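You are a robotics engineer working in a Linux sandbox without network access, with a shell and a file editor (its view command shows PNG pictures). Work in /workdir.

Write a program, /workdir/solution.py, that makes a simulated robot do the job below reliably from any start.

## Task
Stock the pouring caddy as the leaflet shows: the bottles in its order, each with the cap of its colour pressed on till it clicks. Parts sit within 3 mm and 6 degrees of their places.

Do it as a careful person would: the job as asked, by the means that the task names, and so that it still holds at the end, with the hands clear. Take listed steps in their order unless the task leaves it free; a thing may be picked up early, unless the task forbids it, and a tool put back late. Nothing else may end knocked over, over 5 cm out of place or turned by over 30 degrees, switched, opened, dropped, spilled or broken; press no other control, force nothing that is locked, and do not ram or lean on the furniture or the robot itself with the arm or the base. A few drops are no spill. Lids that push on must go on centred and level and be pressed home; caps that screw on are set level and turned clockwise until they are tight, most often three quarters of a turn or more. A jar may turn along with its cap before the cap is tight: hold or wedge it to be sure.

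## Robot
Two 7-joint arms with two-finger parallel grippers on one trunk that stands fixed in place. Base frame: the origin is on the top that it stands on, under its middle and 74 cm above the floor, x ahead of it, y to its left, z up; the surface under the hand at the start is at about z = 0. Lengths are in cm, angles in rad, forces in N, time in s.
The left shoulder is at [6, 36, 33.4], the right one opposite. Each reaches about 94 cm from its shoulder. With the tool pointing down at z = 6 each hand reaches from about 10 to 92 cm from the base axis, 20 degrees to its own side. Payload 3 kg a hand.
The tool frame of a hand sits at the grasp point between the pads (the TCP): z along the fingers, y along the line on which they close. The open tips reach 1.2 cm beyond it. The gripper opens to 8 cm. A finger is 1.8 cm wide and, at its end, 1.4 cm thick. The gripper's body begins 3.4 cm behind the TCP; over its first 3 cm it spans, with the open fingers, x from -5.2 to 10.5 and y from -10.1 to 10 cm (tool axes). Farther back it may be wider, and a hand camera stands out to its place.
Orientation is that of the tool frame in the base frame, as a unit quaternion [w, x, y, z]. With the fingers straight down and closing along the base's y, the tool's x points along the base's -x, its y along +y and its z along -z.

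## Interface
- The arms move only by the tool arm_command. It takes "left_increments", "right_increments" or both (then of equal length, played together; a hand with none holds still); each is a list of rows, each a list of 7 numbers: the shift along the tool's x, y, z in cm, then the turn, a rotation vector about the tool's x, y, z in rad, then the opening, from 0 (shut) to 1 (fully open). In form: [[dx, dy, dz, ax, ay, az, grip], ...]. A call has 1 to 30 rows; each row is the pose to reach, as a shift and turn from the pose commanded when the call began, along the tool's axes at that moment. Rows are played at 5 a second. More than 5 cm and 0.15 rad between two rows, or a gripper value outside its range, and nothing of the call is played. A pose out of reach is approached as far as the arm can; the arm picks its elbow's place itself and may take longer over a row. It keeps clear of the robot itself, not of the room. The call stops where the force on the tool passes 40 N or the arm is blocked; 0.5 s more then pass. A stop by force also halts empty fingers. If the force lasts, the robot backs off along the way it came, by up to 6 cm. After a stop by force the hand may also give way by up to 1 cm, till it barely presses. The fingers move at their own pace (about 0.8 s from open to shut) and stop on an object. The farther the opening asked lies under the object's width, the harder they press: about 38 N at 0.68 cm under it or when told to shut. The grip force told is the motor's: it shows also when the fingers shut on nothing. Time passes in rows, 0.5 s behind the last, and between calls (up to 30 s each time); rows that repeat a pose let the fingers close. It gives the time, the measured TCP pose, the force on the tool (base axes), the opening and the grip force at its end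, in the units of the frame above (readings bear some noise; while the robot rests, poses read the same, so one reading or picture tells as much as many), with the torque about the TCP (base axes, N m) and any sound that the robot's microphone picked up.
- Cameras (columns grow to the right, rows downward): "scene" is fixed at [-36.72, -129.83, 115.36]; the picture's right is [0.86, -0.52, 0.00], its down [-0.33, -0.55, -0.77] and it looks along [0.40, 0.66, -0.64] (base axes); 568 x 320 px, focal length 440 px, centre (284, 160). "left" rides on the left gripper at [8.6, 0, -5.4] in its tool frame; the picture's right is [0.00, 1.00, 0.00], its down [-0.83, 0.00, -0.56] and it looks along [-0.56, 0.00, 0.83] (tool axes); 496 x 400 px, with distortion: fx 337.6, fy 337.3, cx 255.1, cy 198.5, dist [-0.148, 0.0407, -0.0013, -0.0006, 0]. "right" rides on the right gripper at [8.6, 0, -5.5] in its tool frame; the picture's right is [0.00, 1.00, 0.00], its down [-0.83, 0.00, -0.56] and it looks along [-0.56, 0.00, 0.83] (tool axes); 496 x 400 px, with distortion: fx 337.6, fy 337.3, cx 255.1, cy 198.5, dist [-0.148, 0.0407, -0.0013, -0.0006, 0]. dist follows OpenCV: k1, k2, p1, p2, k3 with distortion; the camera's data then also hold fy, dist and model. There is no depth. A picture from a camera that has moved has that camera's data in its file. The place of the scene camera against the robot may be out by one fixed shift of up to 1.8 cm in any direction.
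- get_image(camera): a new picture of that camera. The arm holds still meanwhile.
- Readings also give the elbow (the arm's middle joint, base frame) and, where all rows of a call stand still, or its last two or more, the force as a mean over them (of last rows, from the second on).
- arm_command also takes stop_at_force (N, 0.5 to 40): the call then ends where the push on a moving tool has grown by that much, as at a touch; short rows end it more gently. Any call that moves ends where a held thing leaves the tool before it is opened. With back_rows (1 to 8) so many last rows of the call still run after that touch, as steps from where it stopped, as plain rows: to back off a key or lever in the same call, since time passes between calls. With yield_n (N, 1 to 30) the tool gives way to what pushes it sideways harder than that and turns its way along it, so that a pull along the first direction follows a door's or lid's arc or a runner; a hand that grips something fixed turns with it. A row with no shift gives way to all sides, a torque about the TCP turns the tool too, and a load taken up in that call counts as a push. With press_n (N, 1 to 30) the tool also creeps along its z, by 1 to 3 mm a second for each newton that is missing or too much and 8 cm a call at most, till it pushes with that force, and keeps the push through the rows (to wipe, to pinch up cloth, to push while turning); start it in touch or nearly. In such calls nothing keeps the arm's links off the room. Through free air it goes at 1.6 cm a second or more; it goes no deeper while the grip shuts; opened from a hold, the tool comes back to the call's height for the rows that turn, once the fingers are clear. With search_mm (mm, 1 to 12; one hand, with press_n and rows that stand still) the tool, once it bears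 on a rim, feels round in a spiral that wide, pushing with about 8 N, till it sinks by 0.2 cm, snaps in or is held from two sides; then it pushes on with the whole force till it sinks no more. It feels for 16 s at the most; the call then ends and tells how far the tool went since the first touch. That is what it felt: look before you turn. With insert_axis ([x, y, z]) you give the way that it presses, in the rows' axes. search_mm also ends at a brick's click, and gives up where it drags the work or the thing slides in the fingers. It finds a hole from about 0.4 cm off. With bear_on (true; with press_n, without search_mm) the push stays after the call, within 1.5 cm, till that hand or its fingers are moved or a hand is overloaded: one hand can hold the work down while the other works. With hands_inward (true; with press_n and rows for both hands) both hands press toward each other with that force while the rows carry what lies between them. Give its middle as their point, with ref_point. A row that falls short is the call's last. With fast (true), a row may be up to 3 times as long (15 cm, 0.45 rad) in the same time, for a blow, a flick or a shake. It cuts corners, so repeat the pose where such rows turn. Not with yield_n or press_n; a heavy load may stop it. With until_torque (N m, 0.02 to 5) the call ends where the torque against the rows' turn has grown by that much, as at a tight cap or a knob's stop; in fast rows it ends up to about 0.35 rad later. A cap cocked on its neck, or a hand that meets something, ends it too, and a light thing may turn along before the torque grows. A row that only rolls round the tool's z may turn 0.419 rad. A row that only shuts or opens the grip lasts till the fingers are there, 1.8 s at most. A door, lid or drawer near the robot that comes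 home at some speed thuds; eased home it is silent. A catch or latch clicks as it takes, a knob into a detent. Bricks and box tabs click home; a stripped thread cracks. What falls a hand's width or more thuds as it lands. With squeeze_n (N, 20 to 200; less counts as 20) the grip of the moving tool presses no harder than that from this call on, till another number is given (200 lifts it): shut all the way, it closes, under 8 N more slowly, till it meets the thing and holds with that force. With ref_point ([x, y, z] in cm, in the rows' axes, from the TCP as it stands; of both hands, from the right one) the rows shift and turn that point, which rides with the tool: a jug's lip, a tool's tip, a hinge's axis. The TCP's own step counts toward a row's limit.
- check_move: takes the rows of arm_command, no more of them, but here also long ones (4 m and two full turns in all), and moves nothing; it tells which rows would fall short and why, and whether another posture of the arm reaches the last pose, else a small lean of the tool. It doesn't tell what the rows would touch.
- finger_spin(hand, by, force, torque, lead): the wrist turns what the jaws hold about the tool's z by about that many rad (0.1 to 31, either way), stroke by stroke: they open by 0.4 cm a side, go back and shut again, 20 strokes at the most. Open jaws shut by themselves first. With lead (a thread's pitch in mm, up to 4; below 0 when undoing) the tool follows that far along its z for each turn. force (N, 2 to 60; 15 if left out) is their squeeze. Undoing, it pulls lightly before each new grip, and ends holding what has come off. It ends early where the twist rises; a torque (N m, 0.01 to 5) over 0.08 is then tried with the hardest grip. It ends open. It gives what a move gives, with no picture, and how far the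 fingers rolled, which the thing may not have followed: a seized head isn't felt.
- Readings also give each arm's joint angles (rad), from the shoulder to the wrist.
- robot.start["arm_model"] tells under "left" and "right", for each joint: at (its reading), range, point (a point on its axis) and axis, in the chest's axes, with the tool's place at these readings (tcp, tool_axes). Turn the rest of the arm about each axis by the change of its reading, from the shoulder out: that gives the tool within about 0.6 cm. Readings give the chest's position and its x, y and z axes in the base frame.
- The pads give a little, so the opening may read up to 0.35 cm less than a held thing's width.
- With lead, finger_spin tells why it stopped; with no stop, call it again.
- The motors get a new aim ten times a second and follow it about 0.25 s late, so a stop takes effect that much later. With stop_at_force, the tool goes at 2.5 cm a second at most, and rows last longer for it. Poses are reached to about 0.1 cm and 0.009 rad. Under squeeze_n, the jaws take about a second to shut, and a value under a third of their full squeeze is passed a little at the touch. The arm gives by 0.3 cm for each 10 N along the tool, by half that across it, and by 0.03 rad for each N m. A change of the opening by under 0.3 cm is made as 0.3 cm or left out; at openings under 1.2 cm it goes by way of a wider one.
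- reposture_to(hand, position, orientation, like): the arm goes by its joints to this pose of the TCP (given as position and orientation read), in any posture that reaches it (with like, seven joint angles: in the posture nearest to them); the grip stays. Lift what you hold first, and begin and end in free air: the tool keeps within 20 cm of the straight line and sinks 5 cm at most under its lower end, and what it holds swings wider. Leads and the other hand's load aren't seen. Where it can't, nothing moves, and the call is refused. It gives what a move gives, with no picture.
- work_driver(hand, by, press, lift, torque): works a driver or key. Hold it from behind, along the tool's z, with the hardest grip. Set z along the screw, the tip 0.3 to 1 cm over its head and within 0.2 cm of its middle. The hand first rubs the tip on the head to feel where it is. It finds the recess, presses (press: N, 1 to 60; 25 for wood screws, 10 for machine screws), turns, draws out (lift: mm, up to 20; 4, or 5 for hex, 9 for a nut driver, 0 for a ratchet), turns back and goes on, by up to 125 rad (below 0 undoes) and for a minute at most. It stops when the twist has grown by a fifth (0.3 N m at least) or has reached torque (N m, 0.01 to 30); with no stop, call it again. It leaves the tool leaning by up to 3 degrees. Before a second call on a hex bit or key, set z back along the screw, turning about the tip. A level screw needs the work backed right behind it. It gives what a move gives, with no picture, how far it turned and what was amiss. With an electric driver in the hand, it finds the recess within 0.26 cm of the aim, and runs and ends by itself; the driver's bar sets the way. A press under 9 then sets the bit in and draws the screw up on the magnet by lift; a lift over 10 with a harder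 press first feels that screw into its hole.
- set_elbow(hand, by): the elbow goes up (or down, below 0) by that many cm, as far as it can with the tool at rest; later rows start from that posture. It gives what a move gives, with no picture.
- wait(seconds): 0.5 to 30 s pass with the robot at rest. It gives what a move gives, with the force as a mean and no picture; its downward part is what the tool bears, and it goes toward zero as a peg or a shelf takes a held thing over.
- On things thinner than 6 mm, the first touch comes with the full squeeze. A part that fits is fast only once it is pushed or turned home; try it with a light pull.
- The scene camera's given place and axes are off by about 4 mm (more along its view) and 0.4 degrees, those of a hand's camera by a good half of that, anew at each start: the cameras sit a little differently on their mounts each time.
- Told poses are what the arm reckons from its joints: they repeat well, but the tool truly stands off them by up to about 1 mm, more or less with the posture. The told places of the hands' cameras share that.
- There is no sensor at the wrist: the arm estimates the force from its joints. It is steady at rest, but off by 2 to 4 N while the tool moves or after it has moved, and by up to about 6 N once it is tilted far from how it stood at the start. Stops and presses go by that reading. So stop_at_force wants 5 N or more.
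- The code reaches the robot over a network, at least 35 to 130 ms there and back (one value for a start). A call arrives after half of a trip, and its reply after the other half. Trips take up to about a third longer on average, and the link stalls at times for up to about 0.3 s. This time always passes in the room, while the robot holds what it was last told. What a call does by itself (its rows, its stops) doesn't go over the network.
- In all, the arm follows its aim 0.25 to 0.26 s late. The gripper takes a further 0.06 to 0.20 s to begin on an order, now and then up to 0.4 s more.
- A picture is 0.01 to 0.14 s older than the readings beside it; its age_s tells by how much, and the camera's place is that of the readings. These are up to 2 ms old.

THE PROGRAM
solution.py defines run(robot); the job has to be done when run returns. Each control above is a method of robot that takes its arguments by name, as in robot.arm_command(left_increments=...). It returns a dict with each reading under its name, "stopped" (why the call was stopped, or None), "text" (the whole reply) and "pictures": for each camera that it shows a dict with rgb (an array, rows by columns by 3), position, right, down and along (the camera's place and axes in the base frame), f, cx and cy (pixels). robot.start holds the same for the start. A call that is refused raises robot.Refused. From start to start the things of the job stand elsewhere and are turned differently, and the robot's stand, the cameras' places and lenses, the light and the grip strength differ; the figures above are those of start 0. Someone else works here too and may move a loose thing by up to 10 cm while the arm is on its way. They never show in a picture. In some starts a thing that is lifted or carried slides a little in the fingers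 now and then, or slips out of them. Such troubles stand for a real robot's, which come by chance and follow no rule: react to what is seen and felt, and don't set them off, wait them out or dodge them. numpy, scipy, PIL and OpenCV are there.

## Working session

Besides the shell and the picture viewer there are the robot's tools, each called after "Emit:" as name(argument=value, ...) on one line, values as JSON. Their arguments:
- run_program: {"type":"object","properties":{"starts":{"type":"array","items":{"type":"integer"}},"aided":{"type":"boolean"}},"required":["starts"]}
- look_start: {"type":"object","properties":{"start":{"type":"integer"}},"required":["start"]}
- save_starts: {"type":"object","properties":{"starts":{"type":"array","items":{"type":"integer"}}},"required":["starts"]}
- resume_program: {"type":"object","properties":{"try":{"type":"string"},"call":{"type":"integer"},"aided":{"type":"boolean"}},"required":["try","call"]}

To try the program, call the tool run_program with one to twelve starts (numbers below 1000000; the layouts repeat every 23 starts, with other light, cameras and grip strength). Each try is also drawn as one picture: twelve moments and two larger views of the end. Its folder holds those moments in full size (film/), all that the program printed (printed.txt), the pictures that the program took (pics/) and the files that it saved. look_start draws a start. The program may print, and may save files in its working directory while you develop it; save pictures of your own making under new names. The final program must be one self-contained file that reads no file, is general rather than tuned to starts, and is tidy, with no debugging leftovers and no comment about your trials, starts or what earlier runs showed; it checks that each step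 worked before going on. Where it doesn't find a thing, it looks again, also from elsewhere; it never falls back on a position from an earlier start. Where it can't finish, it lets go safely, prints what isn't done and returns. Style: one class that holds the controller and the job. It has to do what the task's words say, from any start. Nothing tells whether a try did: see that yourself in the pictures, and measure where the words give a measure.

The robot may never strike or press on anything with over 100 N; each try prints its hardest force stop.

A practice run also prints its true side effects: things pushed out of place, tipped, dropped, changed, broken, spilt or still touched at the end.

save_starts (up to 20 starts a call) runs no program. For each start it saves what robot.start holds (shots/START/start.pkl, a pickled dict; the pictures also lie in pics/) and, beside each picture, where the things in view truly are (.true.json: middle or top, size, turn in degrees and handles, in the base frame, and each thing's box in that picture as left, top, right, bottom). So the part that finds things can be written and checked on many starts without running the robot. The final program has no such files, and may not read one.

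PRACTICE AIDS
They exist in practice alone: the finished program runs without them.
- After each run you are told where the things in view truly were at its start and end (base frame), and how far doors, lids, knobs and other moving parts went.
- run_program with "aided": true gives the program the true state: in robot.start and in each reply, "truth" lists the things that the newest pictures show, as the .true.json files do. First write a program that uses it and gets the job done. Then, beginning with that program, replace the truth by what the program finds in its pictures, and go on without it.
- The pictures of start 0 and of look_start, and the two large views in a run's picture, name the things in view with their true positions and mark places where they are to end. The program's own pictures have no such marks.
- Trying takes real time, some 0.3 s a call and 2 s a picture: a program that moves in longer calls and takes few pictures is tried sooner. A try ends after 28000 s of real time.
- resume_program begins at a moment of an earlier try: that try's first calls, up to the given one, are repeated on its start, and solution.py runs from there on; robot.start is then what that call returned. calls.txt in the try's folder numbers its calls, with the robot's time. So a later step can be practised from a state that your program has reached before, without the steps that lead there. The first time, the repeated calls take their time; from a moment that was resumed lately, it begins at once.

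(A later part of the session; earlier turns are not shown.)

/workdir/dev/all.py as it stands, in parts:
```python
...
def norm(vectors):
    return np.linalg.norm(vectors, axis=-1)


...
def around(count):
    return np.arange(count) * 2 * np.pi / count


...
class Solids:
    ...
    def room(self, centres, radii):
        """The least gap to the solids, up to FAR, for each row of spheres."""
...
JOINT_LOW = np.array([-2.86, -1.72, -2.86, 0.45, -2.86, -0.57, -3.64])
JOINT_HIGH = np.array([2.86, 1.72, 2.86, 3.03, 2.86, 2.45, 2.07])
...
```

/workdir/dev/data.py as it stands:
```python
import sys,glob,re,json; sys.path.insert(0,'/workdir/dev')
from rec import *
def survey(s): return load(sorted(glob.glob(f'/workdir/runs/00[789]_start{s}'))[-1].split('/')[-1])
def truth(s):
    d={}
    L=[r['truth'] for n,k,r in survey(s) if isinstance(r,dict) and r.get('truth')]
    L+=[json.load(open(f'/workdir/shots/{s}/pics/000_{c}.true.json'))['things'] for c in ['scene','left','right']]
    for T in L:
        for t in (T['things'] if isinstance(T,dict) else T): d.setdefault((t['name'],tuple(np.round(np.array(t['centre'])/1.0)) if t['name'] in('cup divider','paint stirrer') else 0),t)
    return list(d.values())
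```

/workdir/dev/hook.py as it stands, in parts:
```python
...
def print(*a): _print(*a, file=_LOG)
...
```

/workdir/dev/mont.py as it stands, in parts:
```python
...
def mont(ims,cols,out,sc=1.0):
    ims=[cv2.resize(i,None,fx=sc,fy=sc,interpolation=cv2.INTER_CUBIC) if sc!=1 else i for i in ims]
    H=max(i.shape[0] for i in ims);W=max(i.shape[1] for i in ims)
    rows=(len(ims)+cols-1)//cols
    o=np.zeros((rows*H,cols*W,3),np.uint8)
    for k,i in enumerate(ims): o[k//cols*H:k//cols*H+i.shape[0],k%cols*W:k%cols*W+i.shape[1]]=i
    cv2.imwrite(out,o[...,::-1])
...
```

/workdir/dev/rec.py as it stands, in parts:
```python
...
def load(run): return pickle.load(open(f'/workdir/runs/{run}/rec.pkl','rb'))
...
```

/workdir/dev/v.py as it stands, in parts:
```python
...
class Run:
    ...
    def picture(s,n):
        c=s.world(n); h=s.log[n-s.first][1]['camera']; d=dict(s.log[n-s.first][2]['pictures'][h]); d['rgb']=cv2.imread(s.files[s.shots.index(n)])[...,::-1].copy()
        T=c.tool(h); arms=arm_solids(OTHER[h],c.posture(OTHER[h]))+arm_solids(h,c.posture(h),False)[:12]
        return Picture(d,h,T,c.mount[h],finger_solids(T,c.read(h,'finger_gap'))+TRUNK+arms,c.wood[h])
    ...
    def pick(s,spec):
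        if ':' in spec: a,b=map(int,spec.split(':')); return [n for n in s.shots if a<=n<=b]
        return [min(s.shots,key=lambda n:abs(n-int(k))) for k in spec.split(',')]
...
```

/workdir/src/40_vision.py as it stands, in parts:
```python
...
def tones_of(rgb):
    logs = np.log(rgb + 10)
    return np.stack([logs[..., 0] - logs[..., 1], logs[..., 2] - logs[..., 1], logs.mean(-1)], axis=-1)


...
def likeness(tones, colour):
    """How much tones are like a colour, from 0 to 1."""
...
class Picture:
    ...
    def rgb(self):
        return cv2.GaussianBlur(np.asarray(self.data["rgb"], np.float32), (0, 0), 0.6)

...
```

```bash
cd /workdir && sed -n '1,/DROP/p' runs/016_start8/log.txt | cut -c1-190 | grep -v "settle\|Not done" | head -50; sed -n '1,/divider/p' runs/016_start5/log.txt | cut -c1-190 | head -40
```

```text
survey: missing [] caddy [21.94  8.55  2.1 ]
== [36] t=47 real=51 white split cup
  [36] pick white split cup [ 20.69 -36.36   2.5 ] left lean 20 w0.3 cost 5.3 q[ 1.03  1.05  0.51  0.86 -0.22  1.59 -2.45] cpu 0.2
  [38] REFUSED reposture_to it found no way there; nothing moved
  [39] SHORT [ 0.78 -1.46 -0.22  0.01  0.    0.  ] [ 0.77  1.42  1.47  0.8  -1.13  1.84 -2.24]
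white split cup: the left arm falls short
== [39] t=57 real=56 white split cup
  [39] pick white split cup [ 20.69 -36.36   2.5 ] left lean 20 w0.3 cost 5.2 q[ 0.86  1.19  0.95  0.84 -0.61  1.66 -2.33] cpu 0.2
  [40] REFUSED reposture_to it found no way there; nothing moved
  [41] SHORT [ 1.01 -1.57 -0.74 -0.01  0.01 -0.02] [ 0.77  1.42  1.47  0.8  -1.13  1.84 -2.24]
white split cup: the left arm falls short
== [41] t=58 real=57 white split cup
  [41] pick white split cup [ 20.69 -36.36   2.5 ] right lean 40 w0.3 cost 5.1 q[-0.12 -0.44 -0.13  2.95  0.26  1.28  0.32] cpu 0.2
  [50] resight white split cup 0.87 d [-0.24 -0.04  0.    0.    0.    0.43]
  [53] resight white split cup 0.80 d [ 0.02 -0.01  0.    0.    0.   -0.1 ]
  [54] STOP arm_command: stopped in row 5 (right hand): touch
white split cup: stopped in row 5 (right hand): the force on the tool changed by as much as was asked; the commanded pose now lies on the row's line, as far along as the tool got
== [56] t=86 real=76 white split cup
  [56] pick white split cup [ 20.89 -36.46   2.5 ] right lean 20 w0.3 cost 5.8 q[-1.08  0.44  1.03  2.68  2.82 -0.54 -2.19] cpu 0.2
  [62] resight white split cup 0.71 d [ 0.05  0.12  0.    0.    0.   -0.3 ]
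  [65] resight white split cup 0.67 d [-0.    0.01  0.    0.    0.    0.08]
  [68] put seat [23.33 20.75  1.1 ] cost 3.5 q[1.17 0.42 0.02 1.89 0.45 0.88 1.29]
white split cup: no free way for the right arm
== [68] t=103 real=89 white split cup
  [68] put seat [23.33 20.75  1.1 ] cost 3.6 q[0.68 0.48 0.55 1.9  0.14 0.82 1.48]
  [71] REFUSED reposture_to it found no way there; nothing moved
  [79] aim [0.51 0.53] gap 0.23 dgrip [ 0.   -0.   -0.02] [ 0.51 -0.49  0.2 ] dhost [0. 0. 0.] white split cup err [ 0.03 -0.08  0.08] tilt 0 brown caddy err [-0.16  0.05  0.  ] tilt 0
  [82] aim [0.59 0.6 ] gap 0.23 dgrip [ 0.   -0.   -0.01] [ 0.05 -0.17  0.09] dhost [0. 0. 0.] white split cup err [ 0.08 -0.08  0.02] tilt 0 brown caddy err [-0.16  0.05  0.  ] tilt 0
  [89] edge at [-0.29 -0.22  0.23] [-3.7  6.  -0. ] lag [-0.02 -0.06 -0.01] F [-2.1  1.4 -1.1]
  [90] edge at [0.14 0.08 0.21] [-4.1  6.  -0.1] lag [ 0.01 -0.17 -0.04] F [-2.2 -3.3 -1.1]
  [91] STOP arm_command: stopped in row 6 (right hand): touch
  [91] edge at [ 0.18  0.08 -0.3 ] [-0.5  0.3 -0.3] lag [0.22 0.   0.41] F [-0.7 -3.  -0.8]
white split cup: the white split cup does not go in
== [92] t=136 real=121 white split cup
  [92] put seat [23.33 20.75  1.1 ] cost 2.0 q[0.65 0.49 0.59 1.91 0.13 0.81 1.48]
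  [95] aim [0.52 0.52] gap 0.23 dgrip [ 0. -0. -0.] [-0.09  0.24 -0.09] dhost [0. 0. 0.] white split cup err [ 0.06 -0.03 -0.01] tilt 1 brown caddy err [-0.16  0.05  0.  ] tilt 0
  [98] aim [0.6  0.61] gap 0.23 dgrip [ 0.   -0.   -0.01] [ 0.01 -0.11  0.04] dhost [0. 0. 0.] white split cup err [ 0.02 -0.01  0.01] tilt 0 brown caddy err [-0.16  0.05  0.  ] tilt 0
  [103] edge at [-0.24 -0.24  0.13] [-3.6  5.6  0.1] lag [-0.04 -0.01 -0.04] F [-1.13  1.15  0.1 ]
  [104] edge at [0.06 0.04 0.15] [-3.9  5.6  0. ] lag [-0.13 -0.13 -0.02] F [-2.43 -1.44  0.  ]
  [105] STOP arm_command: stopped in row 6 (right hand): touch
  [105] edge at [ 0.2   0.11 -0.17] [-0.7  0.6 -0.3] lag [0.18 0.11 0.61] F [-1.32 -2.82  1.2 ]
white split cup: the white split cup does not go in
== [106] t=153 real=140 white split cup
  [106] put stopover [34.   -9.41  0.  ] cost 2.8 q[-0.21 -0.04  0.94  2.47  0.33  0.99  0.5 ]
  [109] aim [0.26 0.26] gap 0.23 dgrip [-0.  0. -0.] [-0.16  0.15 -0.05] dhost None white split cup err [ 0.05 -0.01 -0.  ] tilt 1 
  [112] aim [0.3 0.3] gap 0.23 dgrip [ 0. -0.  0.] [ 0.04 -0.11 -0.01] dhost None white split cup err [ 0.09 -0.01  0.  ] tilt 0 
  [114] release at [ 10.69 -30.14  -1.1 ] F [-1.2  1.2  1.6]
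== [117] t=171 real=159 white split cup
  [117] pick white split cup [34.   -9.41  2.5 ] right lean 0 w0.3 cost 0.7 q[ 0.47 -0.16  0.37  2.67  0.1   0.62  0.76] cpu 0.1
  [120] resight white split cup 0.68 d [-0.02 -0.02  0.    0.    0.    0.43]
survey: missing [] caddy [19.26  9.48  2.1 ]
== [37] t=47 real=46 white split cup
  [37] pick white split cup [ 49.35 -28.05   2.5 ] left lean 0 w0.3 cost 0.9 q[ 0.86  0.99  0.14  0.91 -0.13  1.25 -0.37] cpu 0.0
  [40] resight white split cup 0.75 d [-0.04 -0.04  0.    0.    0.   -0.13]
  [43] resight white split cup 0.40 d [-0.08  0.01  0.    0.    0.   -0.22]
  [44] settle x0 miss [-0.02 -0.01  0.06] rot [-0.27  0.21 -0.13] white split cup err [ 0.01 -0.05  0.  ] tilt 0
  [46] put seat [18.56 -2.78  1.1 ] cost 1.2 q[ 1.07 -0.08  0.24  2.59  0.03  0.63 -2.19]
  [50] aim [0.39 0.37] gap 0.24 dgrip [ 0.01 -0.01  0.  ] [ 0.28 -0.46  0.47] dhost [ 0.23 -0.    0.  ] white split cup err [-0.05  0.02  0.07] tilt 0 brown caddy err [ 0.09 -0.02  0.  ] til
  [53] aim [0.32 0.33] gap 0.24 dgrip [ 0. -0. -0.] [ 0.06 -0.02  0.05] dhost [0. 0. 0.] white split cup err [0.01 0.11 0.02] tilt 0 brown caddy err [ 0.09 -0.02  0.  ] tilt 0
  [57] settle x2 miss [-0.03 -0.02  0.  ] rot [-0.01  0.08 -0.09] 
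  [58] edge at [-0.25 -0.25  0.15] [-3.7  5.8  0.1] lag [-0.01  0.02 -0.05] F [ 0.38  1.94 -0.1 ]
  [59] edge at [0.17 0.08 0.16] [-4.   5.8 -0. ] lag [ 0.01 -0.06 -0.04] F [ 0.4  -2.93 -1.7 ]
  [60] edge at [ 0.12 -0.02 -0.82] [0.1 0.2 0.3] lag [ 0.14  0.01 -0.07] F [ 3.08  1.19 -0.6 ]
  [61] release at [-0.03 -0.04  0.04] F [-0.3  0.   2.4]
  [66] seated False [0.2  0.19 0.09] [ 0. -0.  0.  0.  0. -0.] white split cup err [-0.02  0.02  0.  ] tilt 0
== [66] t=88 real=83 white split cup
  [69] seated True [0.24 0.22 0.21] [-0.03 -0.02  0.01 -0.04 -0.54  0.42] white split cup err [0.04 0.01 0.  ] tilt 0
== [69] t=91 real=85 teal divider
```

```bash
cd /workdir && for s in 1 4 5 6 8 10 13 16 18 20; do echo "== $s $(grep survey runs/016_start$s/log.txt)"; grep "^DROP\|drop failed" runs/016_start$s/log.txt | sed "s/'name': //; s/'centre': /c/; s/'size': [^]]*\], //; s/'//g" | cut -c1-200; done
```

```text
== 1 survey: missing [] caddy [30.86 -0.49  2.1 ]
DROP 0 372 387 [ 36.87 -33.08  20.44] {green paint bottle, c[31.2, -38.4, 1.8], yaw: 130.0, tilt: 90, foot_top_z: [-0.8, 4.3]}
DROP 10 399 408 [ 17.11 -13.32  16.14] None
DROP 19 420 435 [33.52 21.53 20.88] {paint stirrer, c[35.6, 18.9, 2.5], yaw: 163.0, tilt: 66, foot_top_z: [0.0, 5.1]}
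DROP 18 453 462 [ 26.98 -24.92  21.  ] {paint stirrer, c[20.4, -24.8, 0.2], yaw: 92.0, tilt: 90, foot_top_z: [0.0, 0.3]}
DROP 17 476 491 [44.15 29.08 17.86] None
drop failed pink strainer arm_command was refused: row 3 steps farther than a row can; nothing moved
drop failed black canvas stopped in row 3 (right hand): the force on the tool changed by as much as was asked; the commanded pose now lies on the rows line, as far along as the tool got
DROP 14 526 535 [30.38 15.82 18.5 ] None
DROP 13 547 556 [34.07 17.77 18.62] None
DROP 12 568 577 [ 44.31 -19.32  18.02] None
== 4 survey: missing ['pink strainer'] caddy [30.43 26.15  2.1 ]
== 5 survey: missing [] caddy [19.26  9.48  2.1 ]
DROP 3 290 302 [ 9.82 12.99 20.35] {purple paint bottle, c[8.3, 5.8, 1.8], yaw: -16.0, tilt: 90, foot_top_z: [-0.7, 4.2]}
== 6 survey: missing [] caddy [31.01 16.92  2.1 ]
DROP 3 299 314 [29.91  6.32 20.17] {purple paint bottle, c[37.5, 2.0, 4.9], yaw: -113.0, tilt: 90, foot_top_z: [2.4, 7.4]}
DROP 6 328 338 [ 32.33 -10.    15.43] None
drop failed birch stirrer arm_command was refused: row 3 steps farther than a row can; nothing moved
DROP 18 361 370 [32.47 16.37 20.98] {paint stirrer, c[39.2, 16.2, 3.2], yaw: -90.0, tilt: 94, foot_top_z: [2.6, 3.8]}
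DROP 17 383 392 [18.55  3.24 17.78] {measuring cup, c[15.6, 14.0, 1.9], yaw: 178.0, tilt: 90, foot_top_z: [-0.8, 4.6]}
drop failed pink strainer the orange cap is no longer where it was
DROP 15 407 416 [28.37 25.54 16.16] {small black canvas, c[26.6, 19.9, 4.0], yaw: -2.0, tilt: 180, foot_top_z: [3.1, 4.9]}
DROP 14 428 437 [34.44 26.77 18.56] {cup divider, c[27.5, 27.4, 4.8], yaw: 90.0, tilt: 0, foot_top_z: [1.5, 8.1]}
DROP 13 450 460 [19.04  3.34 18.56] {cup divider, c[19.5, 2.4, 3.3], yaw: 89.0, tilt: 1, foot_top_z: [0.0, 6.6]}
DROP 12 472 481 [42.51 -9.82 17.99] {split cup, c[41.9, -10.4, 2.5], yaw: 112.0, tilt: 0, foot_top_z: [0.0, 5.0]}
== 8 survey: missing [] caddy [21.94  8.55  2.1 ]
DROP 1 365 375 [27.48 -3.73 20.03] {red paint bottle, c[34.3, -1.9, 1.8], yaw: -75.0, tilt: 90, foot_top_z: [-0.4, 3.9]}
DROP 9 389 401 [19.    8.64 15.23] None
DROP 19 414 429 [ 29.96 -23.42  20.9 ] {paint stirrer, c[35.8, -28.0, 0.2], yaw: 49.0, tilt: 90, foot_top_z: [0.0, 0.3]}
drop failed birch stirrer arm_command was refused: row 3 steps farther than a row can; nothing moved
drop failed sky measuring cup stopped in row 5 (right hand): the force on the tool changed by as much as was asked; the commanded pose now lies on the rows line, as far along as the tool got
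DROP 16 468 479 [36.77 -0.43 18.28] {flower strainer, c[33.7, 1.7, 1.8], yaw: 135.0, tilt: 75, foot_top_z: [-1.8, 5.4]}
drop failed black canvas stopped in row 5 (left hand): the force on the tool passed its limit at 52 N (the readings are from after the stop); the commanded pose is now the measured one
drop failed teal divider arm_command was refused: row 3 steps farther than a row can; nothing moved
drop failed teal divider arm_command was refused: row 3 steps farther than a row can; nothing moved
drop failed white split cup arm_command was refused: row 3 steps farther than a row can; nothing moved
== 10 survey: missing [] caddy [29.25 12.1   2.1 ]
DROP 5 290 304 [34.15 -0.98 20.35] {blue paint bottle, c[34.2, -0.6, 8.0], yaw: -6.0, tilt: 0, foot_top_z: [3.1, 12.9]}
DROP 8 321 334 [13.92 16.59  7.79] None
DROP 19 347 357 [40.08 -4.03 20.98] {paint stirrer, c[27.4, -3.5, 6.9], yaw: 89.0, tilt: 0, foot_top_z: [1.1, 12.6]}
DROP 18 371 382 [38.17 26.02 21.05] {paint stirrer, c[38.0, 16.0, 0.2], yaw: 178.0, tilt: 90, foot_top_z: [0.0, 0.3]}
DROP 17 398 407 [34.46 25.24 17.8 ] {measuring cup, c[32.9, 25.8, 4.8], yaw: 160.0, tilt: 50, foot_top_z: [1.7, 7.9]}
DROP 16 421 430 [33.06 -0.86 18.07] {flower strainer, c[14.4, -6.0, 2.7], yaw: 95.0, tilt: 180, foot_top_z: [0.0, 5.3]}
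DROP 15 444 453 [35.27 34.39 16.09] {small black canvas, c[34.4, 34.5, 0.9], yaw: -1.0, tilt: 0, foot_top_z: [0.0, 1.8]}
DROP 14 466 475 [ 41.96 -14.95  18.54] {cup divider, c[63.6, -16.4, 2.2], yaw: -98.0, tilt: 90, foot_top_z: [0.0, 4.3]}
DROP 13 488 497 [ 40.23 -19.56  18.43] {cup divider, c[27.2, -25.3, 0.2], yaw: 26.0, tilt: 90, foot_top_z: [0.0, 0.3]}
DROP 12 512 528 [36.64 40.56 17.98] {split cup, c[39.6, 34.7, 5.0], yaw: -177.0, tilt: 76, foot_top_z: [0.0, 9.9]}
== 13 survey: missing [] caddy [30.34 17.9   2.1 ]
drop failed yellow bottle the left arm falls short
DROP 10 293 303 [36.24 39.09 15.94] None
drop failed birch stirrer arm_command was refused: row 3 steps farther than a row can; nothing moved
drop failed birch stirrer stopped in row 6 (left hand): the force on the tool passed its limit at 46 N (the readings are from after the stop); the commanded pose is now the measured one
drop failed sky measuring cup no free way for the right arm
drop failed pink strainer no free way for the right arm
drop failed black canvas arm_command was refused: row 3 steps farther than a row can; nothing moved
drop failed teal divider stopped in row 7 (right hand): the force on the tool changed by as much as was asked; the commanded pose now lies on the rows line, as far along as the tool got
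DROP 13 373 382 [30.44  7.97 18.65] {cup divider, c[40.3, 9.7, 1.9], yaw: -177.0, tilt: 123, foot_top_z: [0.0, 3.9]}
== 16 survey: missing [] caddy [31.69 -2.25  2.1 ]
drop failed green bottle arm_command was refused: row 3 steps farther than a row can; nothing moved
drop failed purple cap the purple cap is no longer where it was
drop failed birch stirrer stopped in row 6 (left hand): the force on the tool passed its limit at 61 N (the readings are from after the stop); the commanded pose is now the measured one
drop failed birch stirrer stopped in row 5 (left hand): the force on the tool passed its limit at 56 N (the readings are from after the stop); the commanded pose is now the measured one
DROP 17 310 319 [ 30.68 -22.64  17.79] {measuring cup, c[32.5, -27.4, 1.9], yaw: -131.0, tilt: 90, foot_top_z: [-0.1, 3.9]}
DROP 16 332 341 [38.4  19.28 18.1 ] {flower strainer, c[31.6, 31.5, 1.8], yaw: -152.0, tilt: 74, foot_top_z: [-2.1, 5.8]}
drop failed black canvas the yellow cap is no longer where it was
DROP 14 357 366 [45.61  4.82 18.53] {cup divider, c[42.6, 12.3, 0.2], yaw: 103.0, tilt: 90, foot_top_z: [0.0, 0.3]}
drop failed teal divider arm_command was refused: row 3 steps farther than a row can; nothing moved
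DROP 12 389 400 [32.93 -6.86 17.98] {split cup, c[33.9, -7.6, 5.6], yaw: -96.0, tilt: 0, foot_top_z: [3.1, 8.1]}
== 18 survey: missing [] caddy [30.42  5.45  2.1 ]
DROP 1 342 352 [31.82 -4.51 20.34] {red paint bottle, c[31.7, -4.5, 8.0], yaw: -17.0, tilt: 0, foot_top_z: [3.1, 12.9]}
DROP 10 369 380 [24.29  8.69 15.  ] None
DROP 19 393 407 [36.67 -3.35 20.99] {paint stirrer, c[28.8, -10.0, 6.9], yaw: -90.0, tilt: 0, foot_top_z: [1.1, 12.6]}
DROP 18 419 433 [28.26 -7.15 20.89] {paint stirrer, c[32.1, -0.7, 4.3], yaw: 56.0, tilt: 58, foot_top_z: [1.1, 7.5]}
DROP 17 445 458 [35.71  1.43 17.74] {measuring cup, c[34.1, 3.5, 4.7], yaw: 93.0, tilt: 54, foot_top_z: [1.3, 8.1]}
drop failed pink strainer stopped in row 5 (right hand): the force on the tool changed by as much as was asked; the commanded pose now lies on the rows line, as far along as the tool got
drop failed black canvas stopped in row 4 (right hand): the force on the tool passed its limit at 40 N (the readings are from after the stop); the commanded pose is now the measured one
drop failed teal divider arm_command was refused: row 3 steps farther than a row can; nothing moved
drop failed teal divider arm_command was refused: row 3 steps farther than a row can; nothing moved
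DROP 12 507 516 [40.21 18.37 17.98] {split cup, c[45.0, 17.5, 5.1], yaw: -91.0, tilt: 90, foot_top_z: [2.6, 7.6]}
== 20 survey: missing [] caddy [31.01  7.04  2.1 ]
drop failed blue bottle arm_command was refused: row 3 steps farther than a row can; nothing moved
drop failed purple cap the purple cap is no longer where it was
drop failed birch stirrer arm_command was refused: row 3 steps farther than a row can; nothing moved
drop failed birch stirrer stopped in row 6 (left hand): the force on the tool passed its limit at 58 N (the readings are from after the stop); the commanded pose is now the measured one
drop failed sky measuring cup arm_command was refused: row 3 steps farther than a row can; nothing moved
drop failed pink strainer stopped in row 5 (left hand): the force on the tool changed by as much as was asked; the commanded pose now lies on the rows line, as far along as the tool got
drop failed black canvas stopped in row 5 (left hand): the force on the tool changed by as much as was asked; the commanded pose now lies on the rows line, as far along as the tool got
drop failed teal divider stopped in row 5 (right hand): the force on the tool passed its limit at 45 N (the readings are from after the stop); the commanded pose is now the measured one
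DROP 13 371 380 [33.45 15.91 18.47] {cup divider, c[27.5, 20.0, 4.8], yaw: -90.0, tilt: 0, foot_top_z: [1.5, 8.1]}
```

```bash
cd /workdir && cat dev/v.py dev/zz.py dev/t23.py dev/q.py dev/ed.py; ls dev
```

```text
"v.py RUN a:b|i,j cols scale [crop=x0,y0,x1,y1] [draw] : montage of a run's pictures -> pics/m.png"
from lib import *
import os
class Run:
    def __init__(s,name):
        s.dir=sorted(glob.glob(f'/workdir/runs/{name}'))[-1]; d=pickle.load(open(s.dir+'/rec.pkl','rb')); s.log,s.first,s.notes,s.states=d['log'],d['first'],dict(d['notes']),d['states']
        s.files=sorted((f for f in glob.glob(s.dir+'/pics/*.png') if not os.path.basename(f).startswith('000')),key=lambda f:int(os.path.basename(f).split('_')[0]))
        s.shots=[i+s.first for i,(n,k,r) in enumerate(s.log) if n=='get_image']; s.files=s.files[-len(s.shots):]
    def reading(s,n):
        rd={}
        for nm,k,r in s.log[:n-s.first+1]:
            if isinstance(r,dict): rd.update(r)
        return rd
    def world(s,n):
        st=s.notes[n]; c=CaddyStocker(type('R',(),dict(start=s.reading(n))))
        for t,(p,b) in zip(c.things,st['things']): t.pose,t.base=p,None if b is None else c.things[b]
        c.mount,c.wood=st['mount'],st['wood']; c.load=st['load'] and Load(c.things[st['load'][0]],st['load'][1],Grip(*st['load'][2]))
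        for h in HANDS: c.opening[h]=float(c.read(h,'finger_gap'))
        return c
    def picture(s,n):
        c=s.world(n); h=s.log[n-s.first][1]['camera']; d=dict(s.log[n-s.first][2]['pictures'][h]); d['rgb']=cv2.imread(s.files[s.shots.index(n)])[...,::-1].copy()
        T=c.tool(h); arms=arm_solids(OTHER[h],c.posture(OTHER[h]))+arm_solids(h,c.posture(h),False)[:12]
        return Picture(d,h,T,c.mount[h],finger_solids(T,c.read(h,'finger_gap'))+TRUNK+arms,c.wood[h])
    def truth(s,n): return s.log[n-s.first][2].get('truth')
    def pick(s,spec):
        if ':' in spec: a,b=map(int,spec.split(':')); return [n for n in s.shots if a<=n<=b]
        return [min(s.shots,key=lambda n:abs(n-int(k))) for k in spec.split(',')]
if __name__=='__main__':
    R=Run(sys.argv[1]); ims=[]; sc=float(sys.argv[4]); o=dict((a+'=').split('=')[:2] for a in sys.argv[5:])
    for n in R.pick(sys.argv[2]):
        P=R.picture(n); c=R.world(n)
        T=[t for t in c.things if t.pose is not None and t is not c.leaflet]+([c.held()] if c.load and c.load.hand==P.hand else []) if 'draw' in o else []
        im=cv2.resize(P.data['rgb'],None,fx=sc,fy=sc,interpolation=cv2.INTER_CUBIC if sc>1 else cv2.INTER_AREA)
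        for t in T:
            if P.shows(t.probes).any():
                pts=outline(P,t,c.solids(t))[0]
                for u in (P.project(pts)+.5)*sc-.5 if len(pts) else []: cv2.circle(im,tuple(np.int32(u*16)),10,(0,255,0),-1,shift=4)
        im=np.ascontiguousarray(im[::-1,::-1])
        if 'crop' in o: x0,y0,x1,y1=(int(int(v)*sc) for v in o['crop'].split(',')); im=im[y0:y1,x0:x1].copy()
        cv2.putText(im,str(n),(3,14),0,.5,(255,0,0),1); ims.append(im)
    mont(ims,int(sys.argv[3]),'/workdir/pics/m.png',1)
"zz.py half cols RUN:call:idx ... : zoom round a thing, with its outline as known before the fit"
from v import *
ims=[]; half=int(sys.argv[1]); W=135; sc=W/half; runs={}
for spec in sys.argv[3:]:
    run,n,i=spec.split(':'); R=runs.setdefault(run,None) or Run(run); runs[run]=R; n=max(k for k in R.shots if k<=int(n)); P=R.picture(n); c=R.world(n); t=c.stock[int(i)]
    if c.load and c.load.thing is t: t=c.held()
    u=P.project([t.middle])[0]; M=np.array([[-sc,0,W+sc*u[0]],[0,-sc,W+sc*u[1]]])
    im=cv2.warpAffine(P.data['rgb'],M,(2*W,2*W),flags=cv2.INTER_CUBIC)
    for q in P.project(outline(P,t,c.solids(t))[0])[::2]: cv2.circle(im,tuple(np.int32(M@[*q,1])),1,(0,255,0),-1)
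    cv2.putText(im,f'{run[9:]}:{n}',(3,14),0,.5,(255,0,0),1); ims.append(im)
mont(ims,int(sys.argv[2]),'/workdir/pics/m.png',1)
"t23.py RUN CALL [stockidx]: planner on a saved state"
from v import *
def restored(run,call):
    R=Run(run); k=max(n for n in R.states if n<=call); st=R.states[k]; c=CaddyStocker(type('R',(),dict(start=st['reading']))); T=c.things
    for t,(p,b) in zip(T,st['things']): t.pose,t.base=p,None if b is None else T[b]
    c.mount,c.wood,c.opening=st['mount'],st['wood'],st['opening']; c.done={T[i] for i in st['done']}; c.last_seen={T[i]:v for i,v in st['last_seen'].items()}
    c.room_solids=[Solid(*s) for s in st['room']]; c.grid=table_grid(st['grid'][0],st['grid'][1]+CELL/2)
    c.free=np.unpackbits(st['free'])[:c.grid[...,0].size].reshape(c.grid.shape[:2]).astype(bool)
    return c,T[st['thing']]
if __name__=='__main__':
    c,t=restored(sys.argv[1],int(sys.argv[2]))
    if len(sys.argv)>3: t=c.stock[int(sys.argv[3])]
    print(t,t.middle,'goal',t.goal[:3,3],'leaflet',c.leaflet.pose[:3,3],[(s.pose[:3,3],s.half) for s in c.room_solids[3:]])
    for g in t.shape.grips:
        for h in HANDS:
            p,q=c.reach(h,g,t,[t.pose]),c.reach_seat(h,g,t)
            if p or q: print(h,g.width,round(np.degrees(lean(g.pose@DOWN))),g.pose[:3,3],p and round(p.cost,1),q and round(q.cost,1))
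"q.py RUN a:b : per-call joints, tcp and text"
from v import *
R=Run(sys.argv[1]); a,b=map(int,sys.argv[2].split(':'))
for n in range(a,b+1):
    nm,kw,r=R.log[n-R.first]
    if nm in('get_image','wait'): continue
    h=[x for x in HANDS if x+'_increments' in kw or kw.get('hand')==x][0]; rows=kw.get(h+'_increments',[])
    if isinstance(r,str): print(n,h[0],'REFUSED',np.array(kw.get('like',0))); continue
    extra=[l[:150] for l in r['text'].split('\n') if not l.startswith(('left_','right_','clock','chest','stops so'))]
    print(n,h[0],nm[:4],len(rows) or np.array(kw['like']),np.array(r[h+'_position']).round(1),np.array(r[h+'_joint angles']),*extra)
def sub(p, old, new, count=1):
    p='/workdir/src/'+p; s=open(p).read(); assert old in s, (p, old[:60]); open(p,'w').write(s.replace(old,new,count))
def cut(p, a, b, new):
    p='/workdir/src/'+p; s=open(p).read(); i=s.index(a); j=s.index(b,i) if b else len(s); open(p,'w').write(s[:i]+new+s[j:])
all.py
base.py
build.py
data.py
dims.py
e1.py
e2.py
e3.py
ed.py
gaps.pkl
h.py
hook.py
ins.py
kin.py
lib.py
lint.py
meas.py
mont.py
mounts.pkl
p.sh
postures.pkl
q.py
rec.py
sb.py
t1.py
t10.py
t11.py
t12.py
t13.py
t14.py
t15.py
t16.py
t17.py
t18.py
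t19.py
t2.py
t20.py
t21.py
t22.py
t23.py
t24.py
t25.py
t26.py
t27.py
t28.py
t29.py
t3.py
t30.py
t31.py
t32.py
t33.py
t34.py
t35.py
t36.py
t4.py
t5.py
t6.py
t7.py
t8.py
t9.py
tip.py
v.py
world0.pkl
world1.pkl
world10.pkl
world11.pkl
world12.pkl
world13.pkl
world14.pkl
world15.pkl
world17.pkl
world18.pkl
world19.pkl
world2.pkl
world20.pkl
world21.pkl
world22.pkl
world3.pkl
world4.pkl
world5.pkl
world6.pkl
world7.pkl
world8.pkl
world9.pkl
x_side.py
x_survey.py
z.py
zz.py
```

```bash
cd /workdir/dev && export OMP_NUM_THREADS=1 OPENBLAS_NUM_THREADS=1 && cat > d1.py <<'E'
"drop cases: montage"
from v import *
import re,ast
def cases():
    out=[]
    for s in (1,5,6,8,10,13,16,18,20):
        for l in open(f'/workdir/runs/016_start{s}/log.txt'):
            m=re.match(r'DROP (\d+) (\d+) (\d+) \[(.*?)\] (.*)',l)
            if m: out.append((s,int(m[1]),int(m[2]),int(m[3]),np.array(m[4].split(),float),ast.literal_eval(m[5])))
    return out
if __name__=='__main__':
    runs={}; ims=[]; sel=eval(sys.argv[1]); sc=float(sys.argv[2])
    for s,i,a,b,where,tr in cases():
        if not sel(s,i): continue
        R=runs[s]=runs.get(s) or Run(f'016_start{s}')
        for n in R.pick(f'{a}:{b}')[:3]:
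            P=R.picture(n); im=np.ascontiguousarray(cv2.resize(P.data['rgb'],None,fx=sc,fy=sc,interpolation=cv2.INTER_AREA)[::-1,::-1]); cv2.putText(im,f'{s}:{i}:{n}',(3,14),0,.5,(255,0,0),1); ims.append(im)
    mont(ims,3,'/workdir/pics/m.png',1)
E
python3 d1.py "lambda s,i:(s,i) in((1,18),(8,19),(10,18),(1,19))" 0.9
```

```text
(no output)
```

View /workdir/pics/m.png

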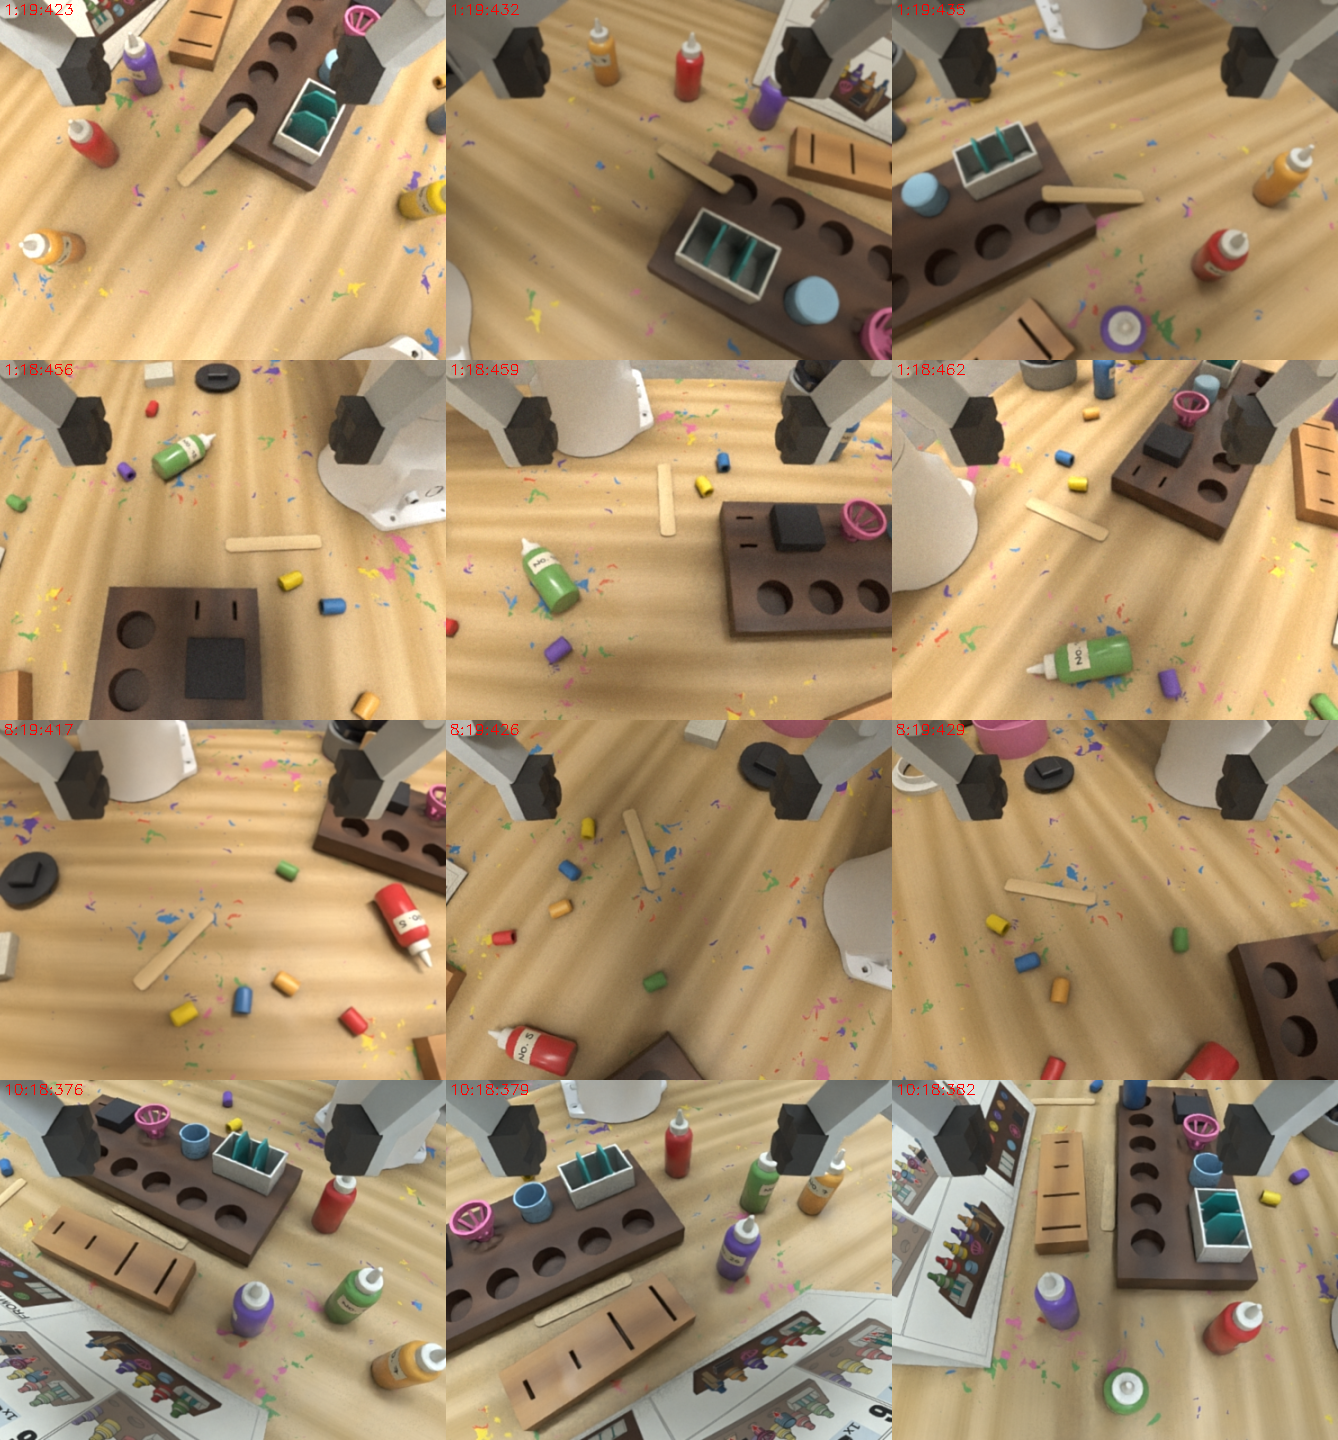

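```bash
cd /workdir/dev && export OMP_NUM_THREADS=1 OPENBLAS_NUM_THREADS=1 && python3 q.py 016_start4 208:236 | cut -c1-260; grep -n "put seat" ../runs/016_start4/log.txt | sed -n 5,9p; python3 q.py 016_start8 36:41 | cut -c1-260
```

```text
208 l arm_ 13 [45.9 13.3 15.4] [ 0.65  0.05 -0.13  2.54  0.01  0.55  1.07] left joints allow a turn about the tool's z of: [4.712, -0.873]
209 l repo [-0.03  0.16  0.67  2.36 -0.22  0.56  0.15] [48.2  4.2 18.5] [-0.04  0.16  0.68  2.37 -0.22  0.55  0.15]
210 l repo [-0.7   0.27  1.46  2.19 -0.45  0.56 -0.77] [50.9 -4.6 31.8] [-0.71  0.27  1.46  2.19 -0.44  0.56 -0.78]
211 l REFUSED [-1.51  0.78  1.97  2.98 -1.03  0.85 -1.8 ]
212 l arm_ 4 [46.1  2.2 23.8] [-0.92  0.36  1.59  2.39 -0.55  0.62 -1.06] left joints allow a turn about the tool's z of: [2.967, -3.491]
213 l arm_ 4 [39.9  7.8 19.1] [-1.12  0.49  1.73  2.59 -0.71  0.68 -1.31] left joints allow a turn about the tool's z of: [2.618, -3.84]
214 l arm_ 4 [33.4 12.4 16.8] [-1.32  0.63  1.86  2.78 -0.86  0.77 -1.56] left joints allow a turn about the tool's z of: [2.269, -4.189]
215 l arm_ 4 [27.5 16.3 15.4] [-1.57  0.71  2.04  2.99 -0.96  0.79 -1.84] left joints allow a turn about the tool's z of: [0.0, -4.189]
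216 l REFUSED [-1.51  0.78  1.97  2.98 -1.03  0.85 -1.8 ]
217 l arm_ 1 [27.5 16.3 15.3] [-1.57  0.71  2.04  2.99 -0.96  0.78 -1.84] left joints allow a turn about the tool's z of: [0.0, -4.189]
220 l arm_ 6 [27.6 16.4  7.4] [-1.09  0.09  1.64  3.01 -0.57  0.16 -2.1 ] left joints allow a turn about the tool's z of: [0.175, -4.363]
223 l arm_ 1 [27.6 16.4  7. ] [-0.83  0.04  1.47  3.03 -0.32  0.12 -2.27] left hand out of reach, approached as far as the arm can: row 1 (row 1: joint 4 at its end (1 is at the shoulder); short by 0.8 cm and 0.0 rad) left joints allow a turn about the tool's 
224 l arm_ 8 [27.6 16.4 15.3] [-1.65  0.63  2.14  3.   -0.85  0.71 -1.91] left joints allow a turn about the tool's z of: [0.698, -4.189]
225 l REFUSED [-1.51  0.78  1.96  2.97 -1.03  0.86 -1.79]
226 l arm_ 1 [27.5 16.2 15.3] [-1.64  0.62  2.14  3.   -0.85  0.71 -1.91] left joints allow a turn about the tool's z of: [0.873, -4.189]
227 l REFUSED [-1.51  0.78  1.96  2.97 -1.03  0.86 -1.79]
228 l arm_ 1 [27.6 16.4 15.4] [-1.65  0.63  2.14  3.   -0.85  0.72 -1.91] left joints allow a turn about the tool's z of: [0.873, -4.189]
229 l REFUSED [-1.51  0.78  1.96  2.97 -1.03  0.86 -1.79]
230 l arm_ 1 [27.6 16.4 15.3] [-1.64  0.63  2.13  3.   -0.85  0.71 -1.91] left joints allow a turn about the tool's z of: [0.873, -4.189]
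231 l REFUSED [-1.51  0.78  1.96  2.97 -1.03  0.86 -1.79]
232 l arm_ 1 [27.6 16.4 15.3] [-1.64  0.63  2.13  3.   -0.85  0.71 -1.91] left joints allow a turn about the tool's z of: [0.873, -4.189]
233 l REFUSED [-1.51  0.78  1.96  2.97 -1.03  0.86 -1.79]
234 l arm_ 1 [27.6 16.4 15.4] [-1.65  0.63  2.14  3.   -0.85  0.72 -1.91] left joints allow a turn about the tool's z of: [0.873, -4.189]
235 l REFUSED [-1.51  0.78  1.96  2.97 -1.03  0.86 -1.79]
236 l arm_ 1 [27.6 16.3 15.4] [-1.63  0.62  2.14  2.99 -0.84  0.72 -1.91] left joints allow a turn about the tool's z of: [0.873, -4.189]
83:  [208] put seat [26.3  16.46  3.2 ] cost 3.1 q[-1.51  0.78  1.97  2.98 -1.03  0.85 -1.8 ]
91:  [224] put seat [26.3  16.44  3.2 ] cost 2.4 q[-1.51  0.78  1.96  2.97 -1.03  0.86 -1.79]
96:  [228] put seat [26.3  16.44  3.2 ] cost 2.4 q[-1.51  0.78  1.96  2.97 -1.03  0.86 -1.79]
101:  [232] put seat [26.3  16.44  3.2 ] cost 2.4 q[-1.51  0.78  1.96  2.97 -1.03  0.86 -1.79]
106:  [236] put seat [26.3  16.44  3.2 ] cost 2.4 q[-1.51  0.78  1.96  2.97 -1.03  0.86 -1.79]
37 l repo [ 0.96  1.    0.37  0.92 -0.21  1.59 -2.63] [ 34.  -29.7  17.9] [ 0.92  1.01  0.43  0.92 -0.26  1.59 -2.62]
38 l REFUSED [ 1.03  1.05  0.51  0.86 -0.22  1.59 -2.45]
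39 l arm_ 4 [ 25.7 -33.8  18.6] [ 0.77  1.42  1.47  0.8  -1.13  1.84 -2.24] left hand out of reach, approached as far as the arm can: row 4 (row 4: the arm would meet the other arm; short by 1.7 cm and 0.017 rad) left joints allow a turn about the tool's z of:
40 l REFUSED [ 0.86  1.19  0.95  0.84 -0.61  1.66 -2.33]
41 l arm_ 1 [ 25.8 -33.8  18.6] [ 0.77  1.42  1.47  0.8  -1.13  1.84 -2.24] left hand out of reach, approached as far as the arm can: row 1 (row 1: the arm would meet the other arm; short by 2.0 cm and 0.035 rad) left joints allow a turn about the tool's z of:
```

```bash
cd /workdir/dev && export OMP_NUM_THREADS=1 OPENBLAS_NUM_THREADS=1 && cat > t37.py <<'E'
from lib import *
ok=[];bad=[]
for f in glob.glob('/workdir/runs/01[346]_*/rec.pkl'):
    d=pickle.load(open(f,'rb')); rd={}
    for nm,kw,r in d['log']:
        if nm=='reposture_to':
            q=np.array(kw['like']); h=kw['hand']; q0=np.array(rd[h+'_joint angles'])
            (bad if isinstance(r,str) else ok).append(np.r_[q,q0,np.array(r[h+'_joint angles']) if isinstance(r,dict) else q])
        if isinstance(r,dict): rd.update(r)
ok=np.array(ok);bad=np.unique(np.round(bad,1),axis=0,return_index=True)[1].choose(bad) if 0 else np.array(bad)
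bad=bad[np.unique(np.round(bad[:,:7],1),axis=0,return_index=True)[1]]
print(len(ok),len(bad))
for j in range(7):
  for name,room in(('lo',lambda a:a[:,j]-JOINT_LOW[j]),('hi',lambda a:JOINT_HIGH[j]-a[:,j])):
    print(j+1,name,[f'{((room(ok)>=a)&(room(ok)<b)).sum()}/{((room(bad)>=a)&(room(bad)<b)).sum()}' for a,b in((0,.05),(.05,.06),(.06,.07),(.07,.08),(.08,.1),(.1,.15),(.15,.25))], 'reached',(ok[:,14+j].min() if name=='lo' else ok[:,14+j].max()))
E
python3 t37.py; cat lib.py | head -20; python3 -c "
import pickle;d=pickle.load(open('/workdir/shots/0/start.pkl','rb'));print([j['range'] for j in d['arm_model']['left']['joints']] if 'joints' in d['arm_model']['left'] else d['arm_model']['left'])"
```

```text
5212 119
1 lo ['0/0', '0/0', '0/0', '0/0', '0/0', '0/0', '2/1'] reached -2.623
1 hi ['0/0', '0/0', '0/0', '0/0', '0/0', '0/0', '4/0'] reached 2.658
2 lo ['0/0', '0/0', '0/0', '0/1', '0/0', '0/0', '5/0'] reached -1.511
2 hi ['0/0', '0/0', '0/0', '0/0', '0/0', '1/0', '2/0'] reached 1.6
3 lo ['0/0', '0/0', '0/0', '0/0', '0/0', '0/0', '0/0'] reached -2.475
3 hi ['0/0', '0/0', '0/0', '0/0', '0/0', '0/0', '0/0'] reached 2.525
4 lo ['0/0', '0/0', '0/0', '0/0', '0/0', '3/0', '5/0'] reached 0.527
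4 hi ['5/4', '3/1', '15/1', '20/0', '37/4', '142/3', '326/25'] reached 3.004
5 lo ['4/2', '3/0', '4/0', '0/1', '5/1', '9/5', '33/6'] reached -2.831
5 hi ['11/2', '2/0', '0/0', '2/0', '4/1', '16/1', '32/5'] reached 2.84
6 lo ['71/17', '15/4', '6/2', '2/0', '8/4', '46/3', '81/13'] reached -0.567
6 hi ['0/0', '0/0', '0/0', '0/0', '0/0', '0/1', '0/0'] reached 2.218
7 lo ['0/0', '4/0', '2/0', '2/0', '1/0', '1/0', '34/0'] reached -3.58
7 hi ['2/1', '0/0', '0/0', '0/0', '0/0', '2/0', '7/2'] reached 2.03
import sys,glob; sys.path.insert(0,'/workdir/dev')
from data import *
exec(compile(''.join(open(_f).read() for _f in sorted(glob.glob('/workdir/src/[0-9]*.py'))),'/workdir/dev/all.py','exec')); open('/workdir/dev/all.py','w').write(''.join(open(_f).read() for _f in sorted(glob.glob('/workdir/src/[0-9]*.py'))))
np.set_printoptions(precision=2,suppress=True,linewidth=220)
KINDS={'pouring caddy':(CADDY,'brown',0),'split cup':(SPLIT_CUP,'white',90),'cup divider':(DIVIDER,'teal',90),'paint stirrer':(STIRRER,'table',0),'measuring cup':(MEASURING_CUP,'sky',0),'flower strainer':(STRAINER,'pink',0),'small black canvas':(CANVAS,'black',0)}
def true_thing(t):
    n=t['name']
    if n.endswith('paint bottle'): sh,c,a=BOTTLE,n.split()[0],0
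    elif n.endswith('spout cap'): sh,c,a=CAP,n.split()[0],0
    elif n in KINDS: sh,c,a=KINDS[n]
    else: return None
    return Thing(sh,c,shift(*t['centre'])@turn('z',np.radians(t['yaw']+a))@turn('y',-np.radians(t['tilt']) if t['tilt']>20 else 0)@shift(*-sh.middle))
def true_things(s): return [t for t in map(true_thing,truth(s)) if t]
def tool_of(rd,h):
    T=shift(*rd[h+'_position']); T[:3,:3]=Rotation.from_quat(np.roll(rd[h+'_orientation'],-1)).as_matrix(); return T
def pictures_of(log,mounts=None):
    out=[]
    for i,c,p,rd,_ in pics(log):
        if c=='scene': continue
        T=tool_of(rd,c); o=OTHER[c]
{'at': [0.61715, 0.27227, 0.07418, 1.91812, -0.02426, 0.95086, 0.70407], 'range': [[-2.86234, 2.86234], [-1.72788, 1.72788], [-2.86234, 2.86234], [0.10472, 3.03687], [-2.86234, 2.86234], [-0.57596, 3.12414], [-3.64774, 2.07694]], 'point': [[6.0, 36.0, 0.0], [6.0, 36.0, 0.0], [12.93, 31.08, 30.44], [19.04, 26.0, 28.23], [46.69, 2.85, 12.67], [46.69, 2.85, 12.67], [53.42, -2.85, 1.98]], 'axis': [[0.0, 0.0, -1.0], [0.5786, 0.8156, 0.0], [-0.2193, 0.1556, -0.9632], [0.6352, 0.7721, -0.0199], [-0.6216, 0.5264, 0.58], [0.6462, 0.7632, -0.0002], [-0.0007, 0.0009, 1.0]], 'slides': [False, False, False, False, False, False, False], 'tcp': [53.42, -2.86, -8.02], 'tool_axes': [[-1.0, -0.0015, -0.0007], [-0.0015, 1.0, -0.0009], [0.0007, -0.0009, -1.0]]}
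```

```bash
cd /workdir && cp -r src src_ctx6 && cd dev && export OMP_NUM_THREADS=1 OPENBLAS_NUM_THREADS=1 && cat > t38.py <<'E'
from d1 import *
import time
def strips(rgb, width):
    """How much each pixel lies between two sharp, parallel edges at most that far apart."""
    logs=np.log(rgb+10)
    sharp=logs-cv2.GaussianBlur(logs,(0,0),3)
    gx,gy=cv2.Sobel(sharp,-1,1,0,scale=1/8),cv2.Sobel(sharp,-1,0,1,scale=1/8)
    best=np.zeros(rgb.shape[:2],np.float32)
    for angle in around(36)/2:
        along,across=np.array([np.cos(angle),np.sin(angle)]),np.array([-np.sin(angle),np.cos(angle)])
        def line(a,b,size=45):
            k=np.zeros((size,size),np.uint8); cv2.line(k,np.int32(np.rint(a+size//2)),np.int32(np.rint(b+size//2)),1); return k
        k=line(-15*along,15*along); 
        slope=np.clip(gx*across[0]+gy*across[1],-0.03,0.03).astype(np.float32)
        edge=norm(cv2.filter2D(slope,-1,np.float32(k)/k.sum()))
        a,b=(cv2.dilate(edge,line(s*2*across,s*width*across)) for s in(1,-1))
        best=np.maximum(best,np.minimum(a,b))
    return best
ims=[];runs={}
for s,i,a,b,where,tr in cases():
    if (s,i) not in((1,18),(8,19),(10,18),(1,19)): continue
    R=runs[s]=runs.get(s) or Run(f'016_start{s}')
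    for n in R.pick(f'{a}:{b}')[:3]:
        P=R.picture(n); t=time.time(); m=strips(P.rgb,17); like=likeness(tones_of(P.rgb)-P.wood,'birch'); print(time.time()-t)
        im=np.dstack([np.clip(m/0.025,0,1)*like*255]*3).astype(np.uint8)
        ims.append(np.ascontiguousarray(cv2.resize(im,None,fx=.6,fy=.6,interpolation=cv2.INTER_AREA)[::-1,::-1]))
mont(ims,3,'/workdir/pics/m.png',1)
E
python3 t38.py | tail -1
```

```text
1.0636792182922363
```

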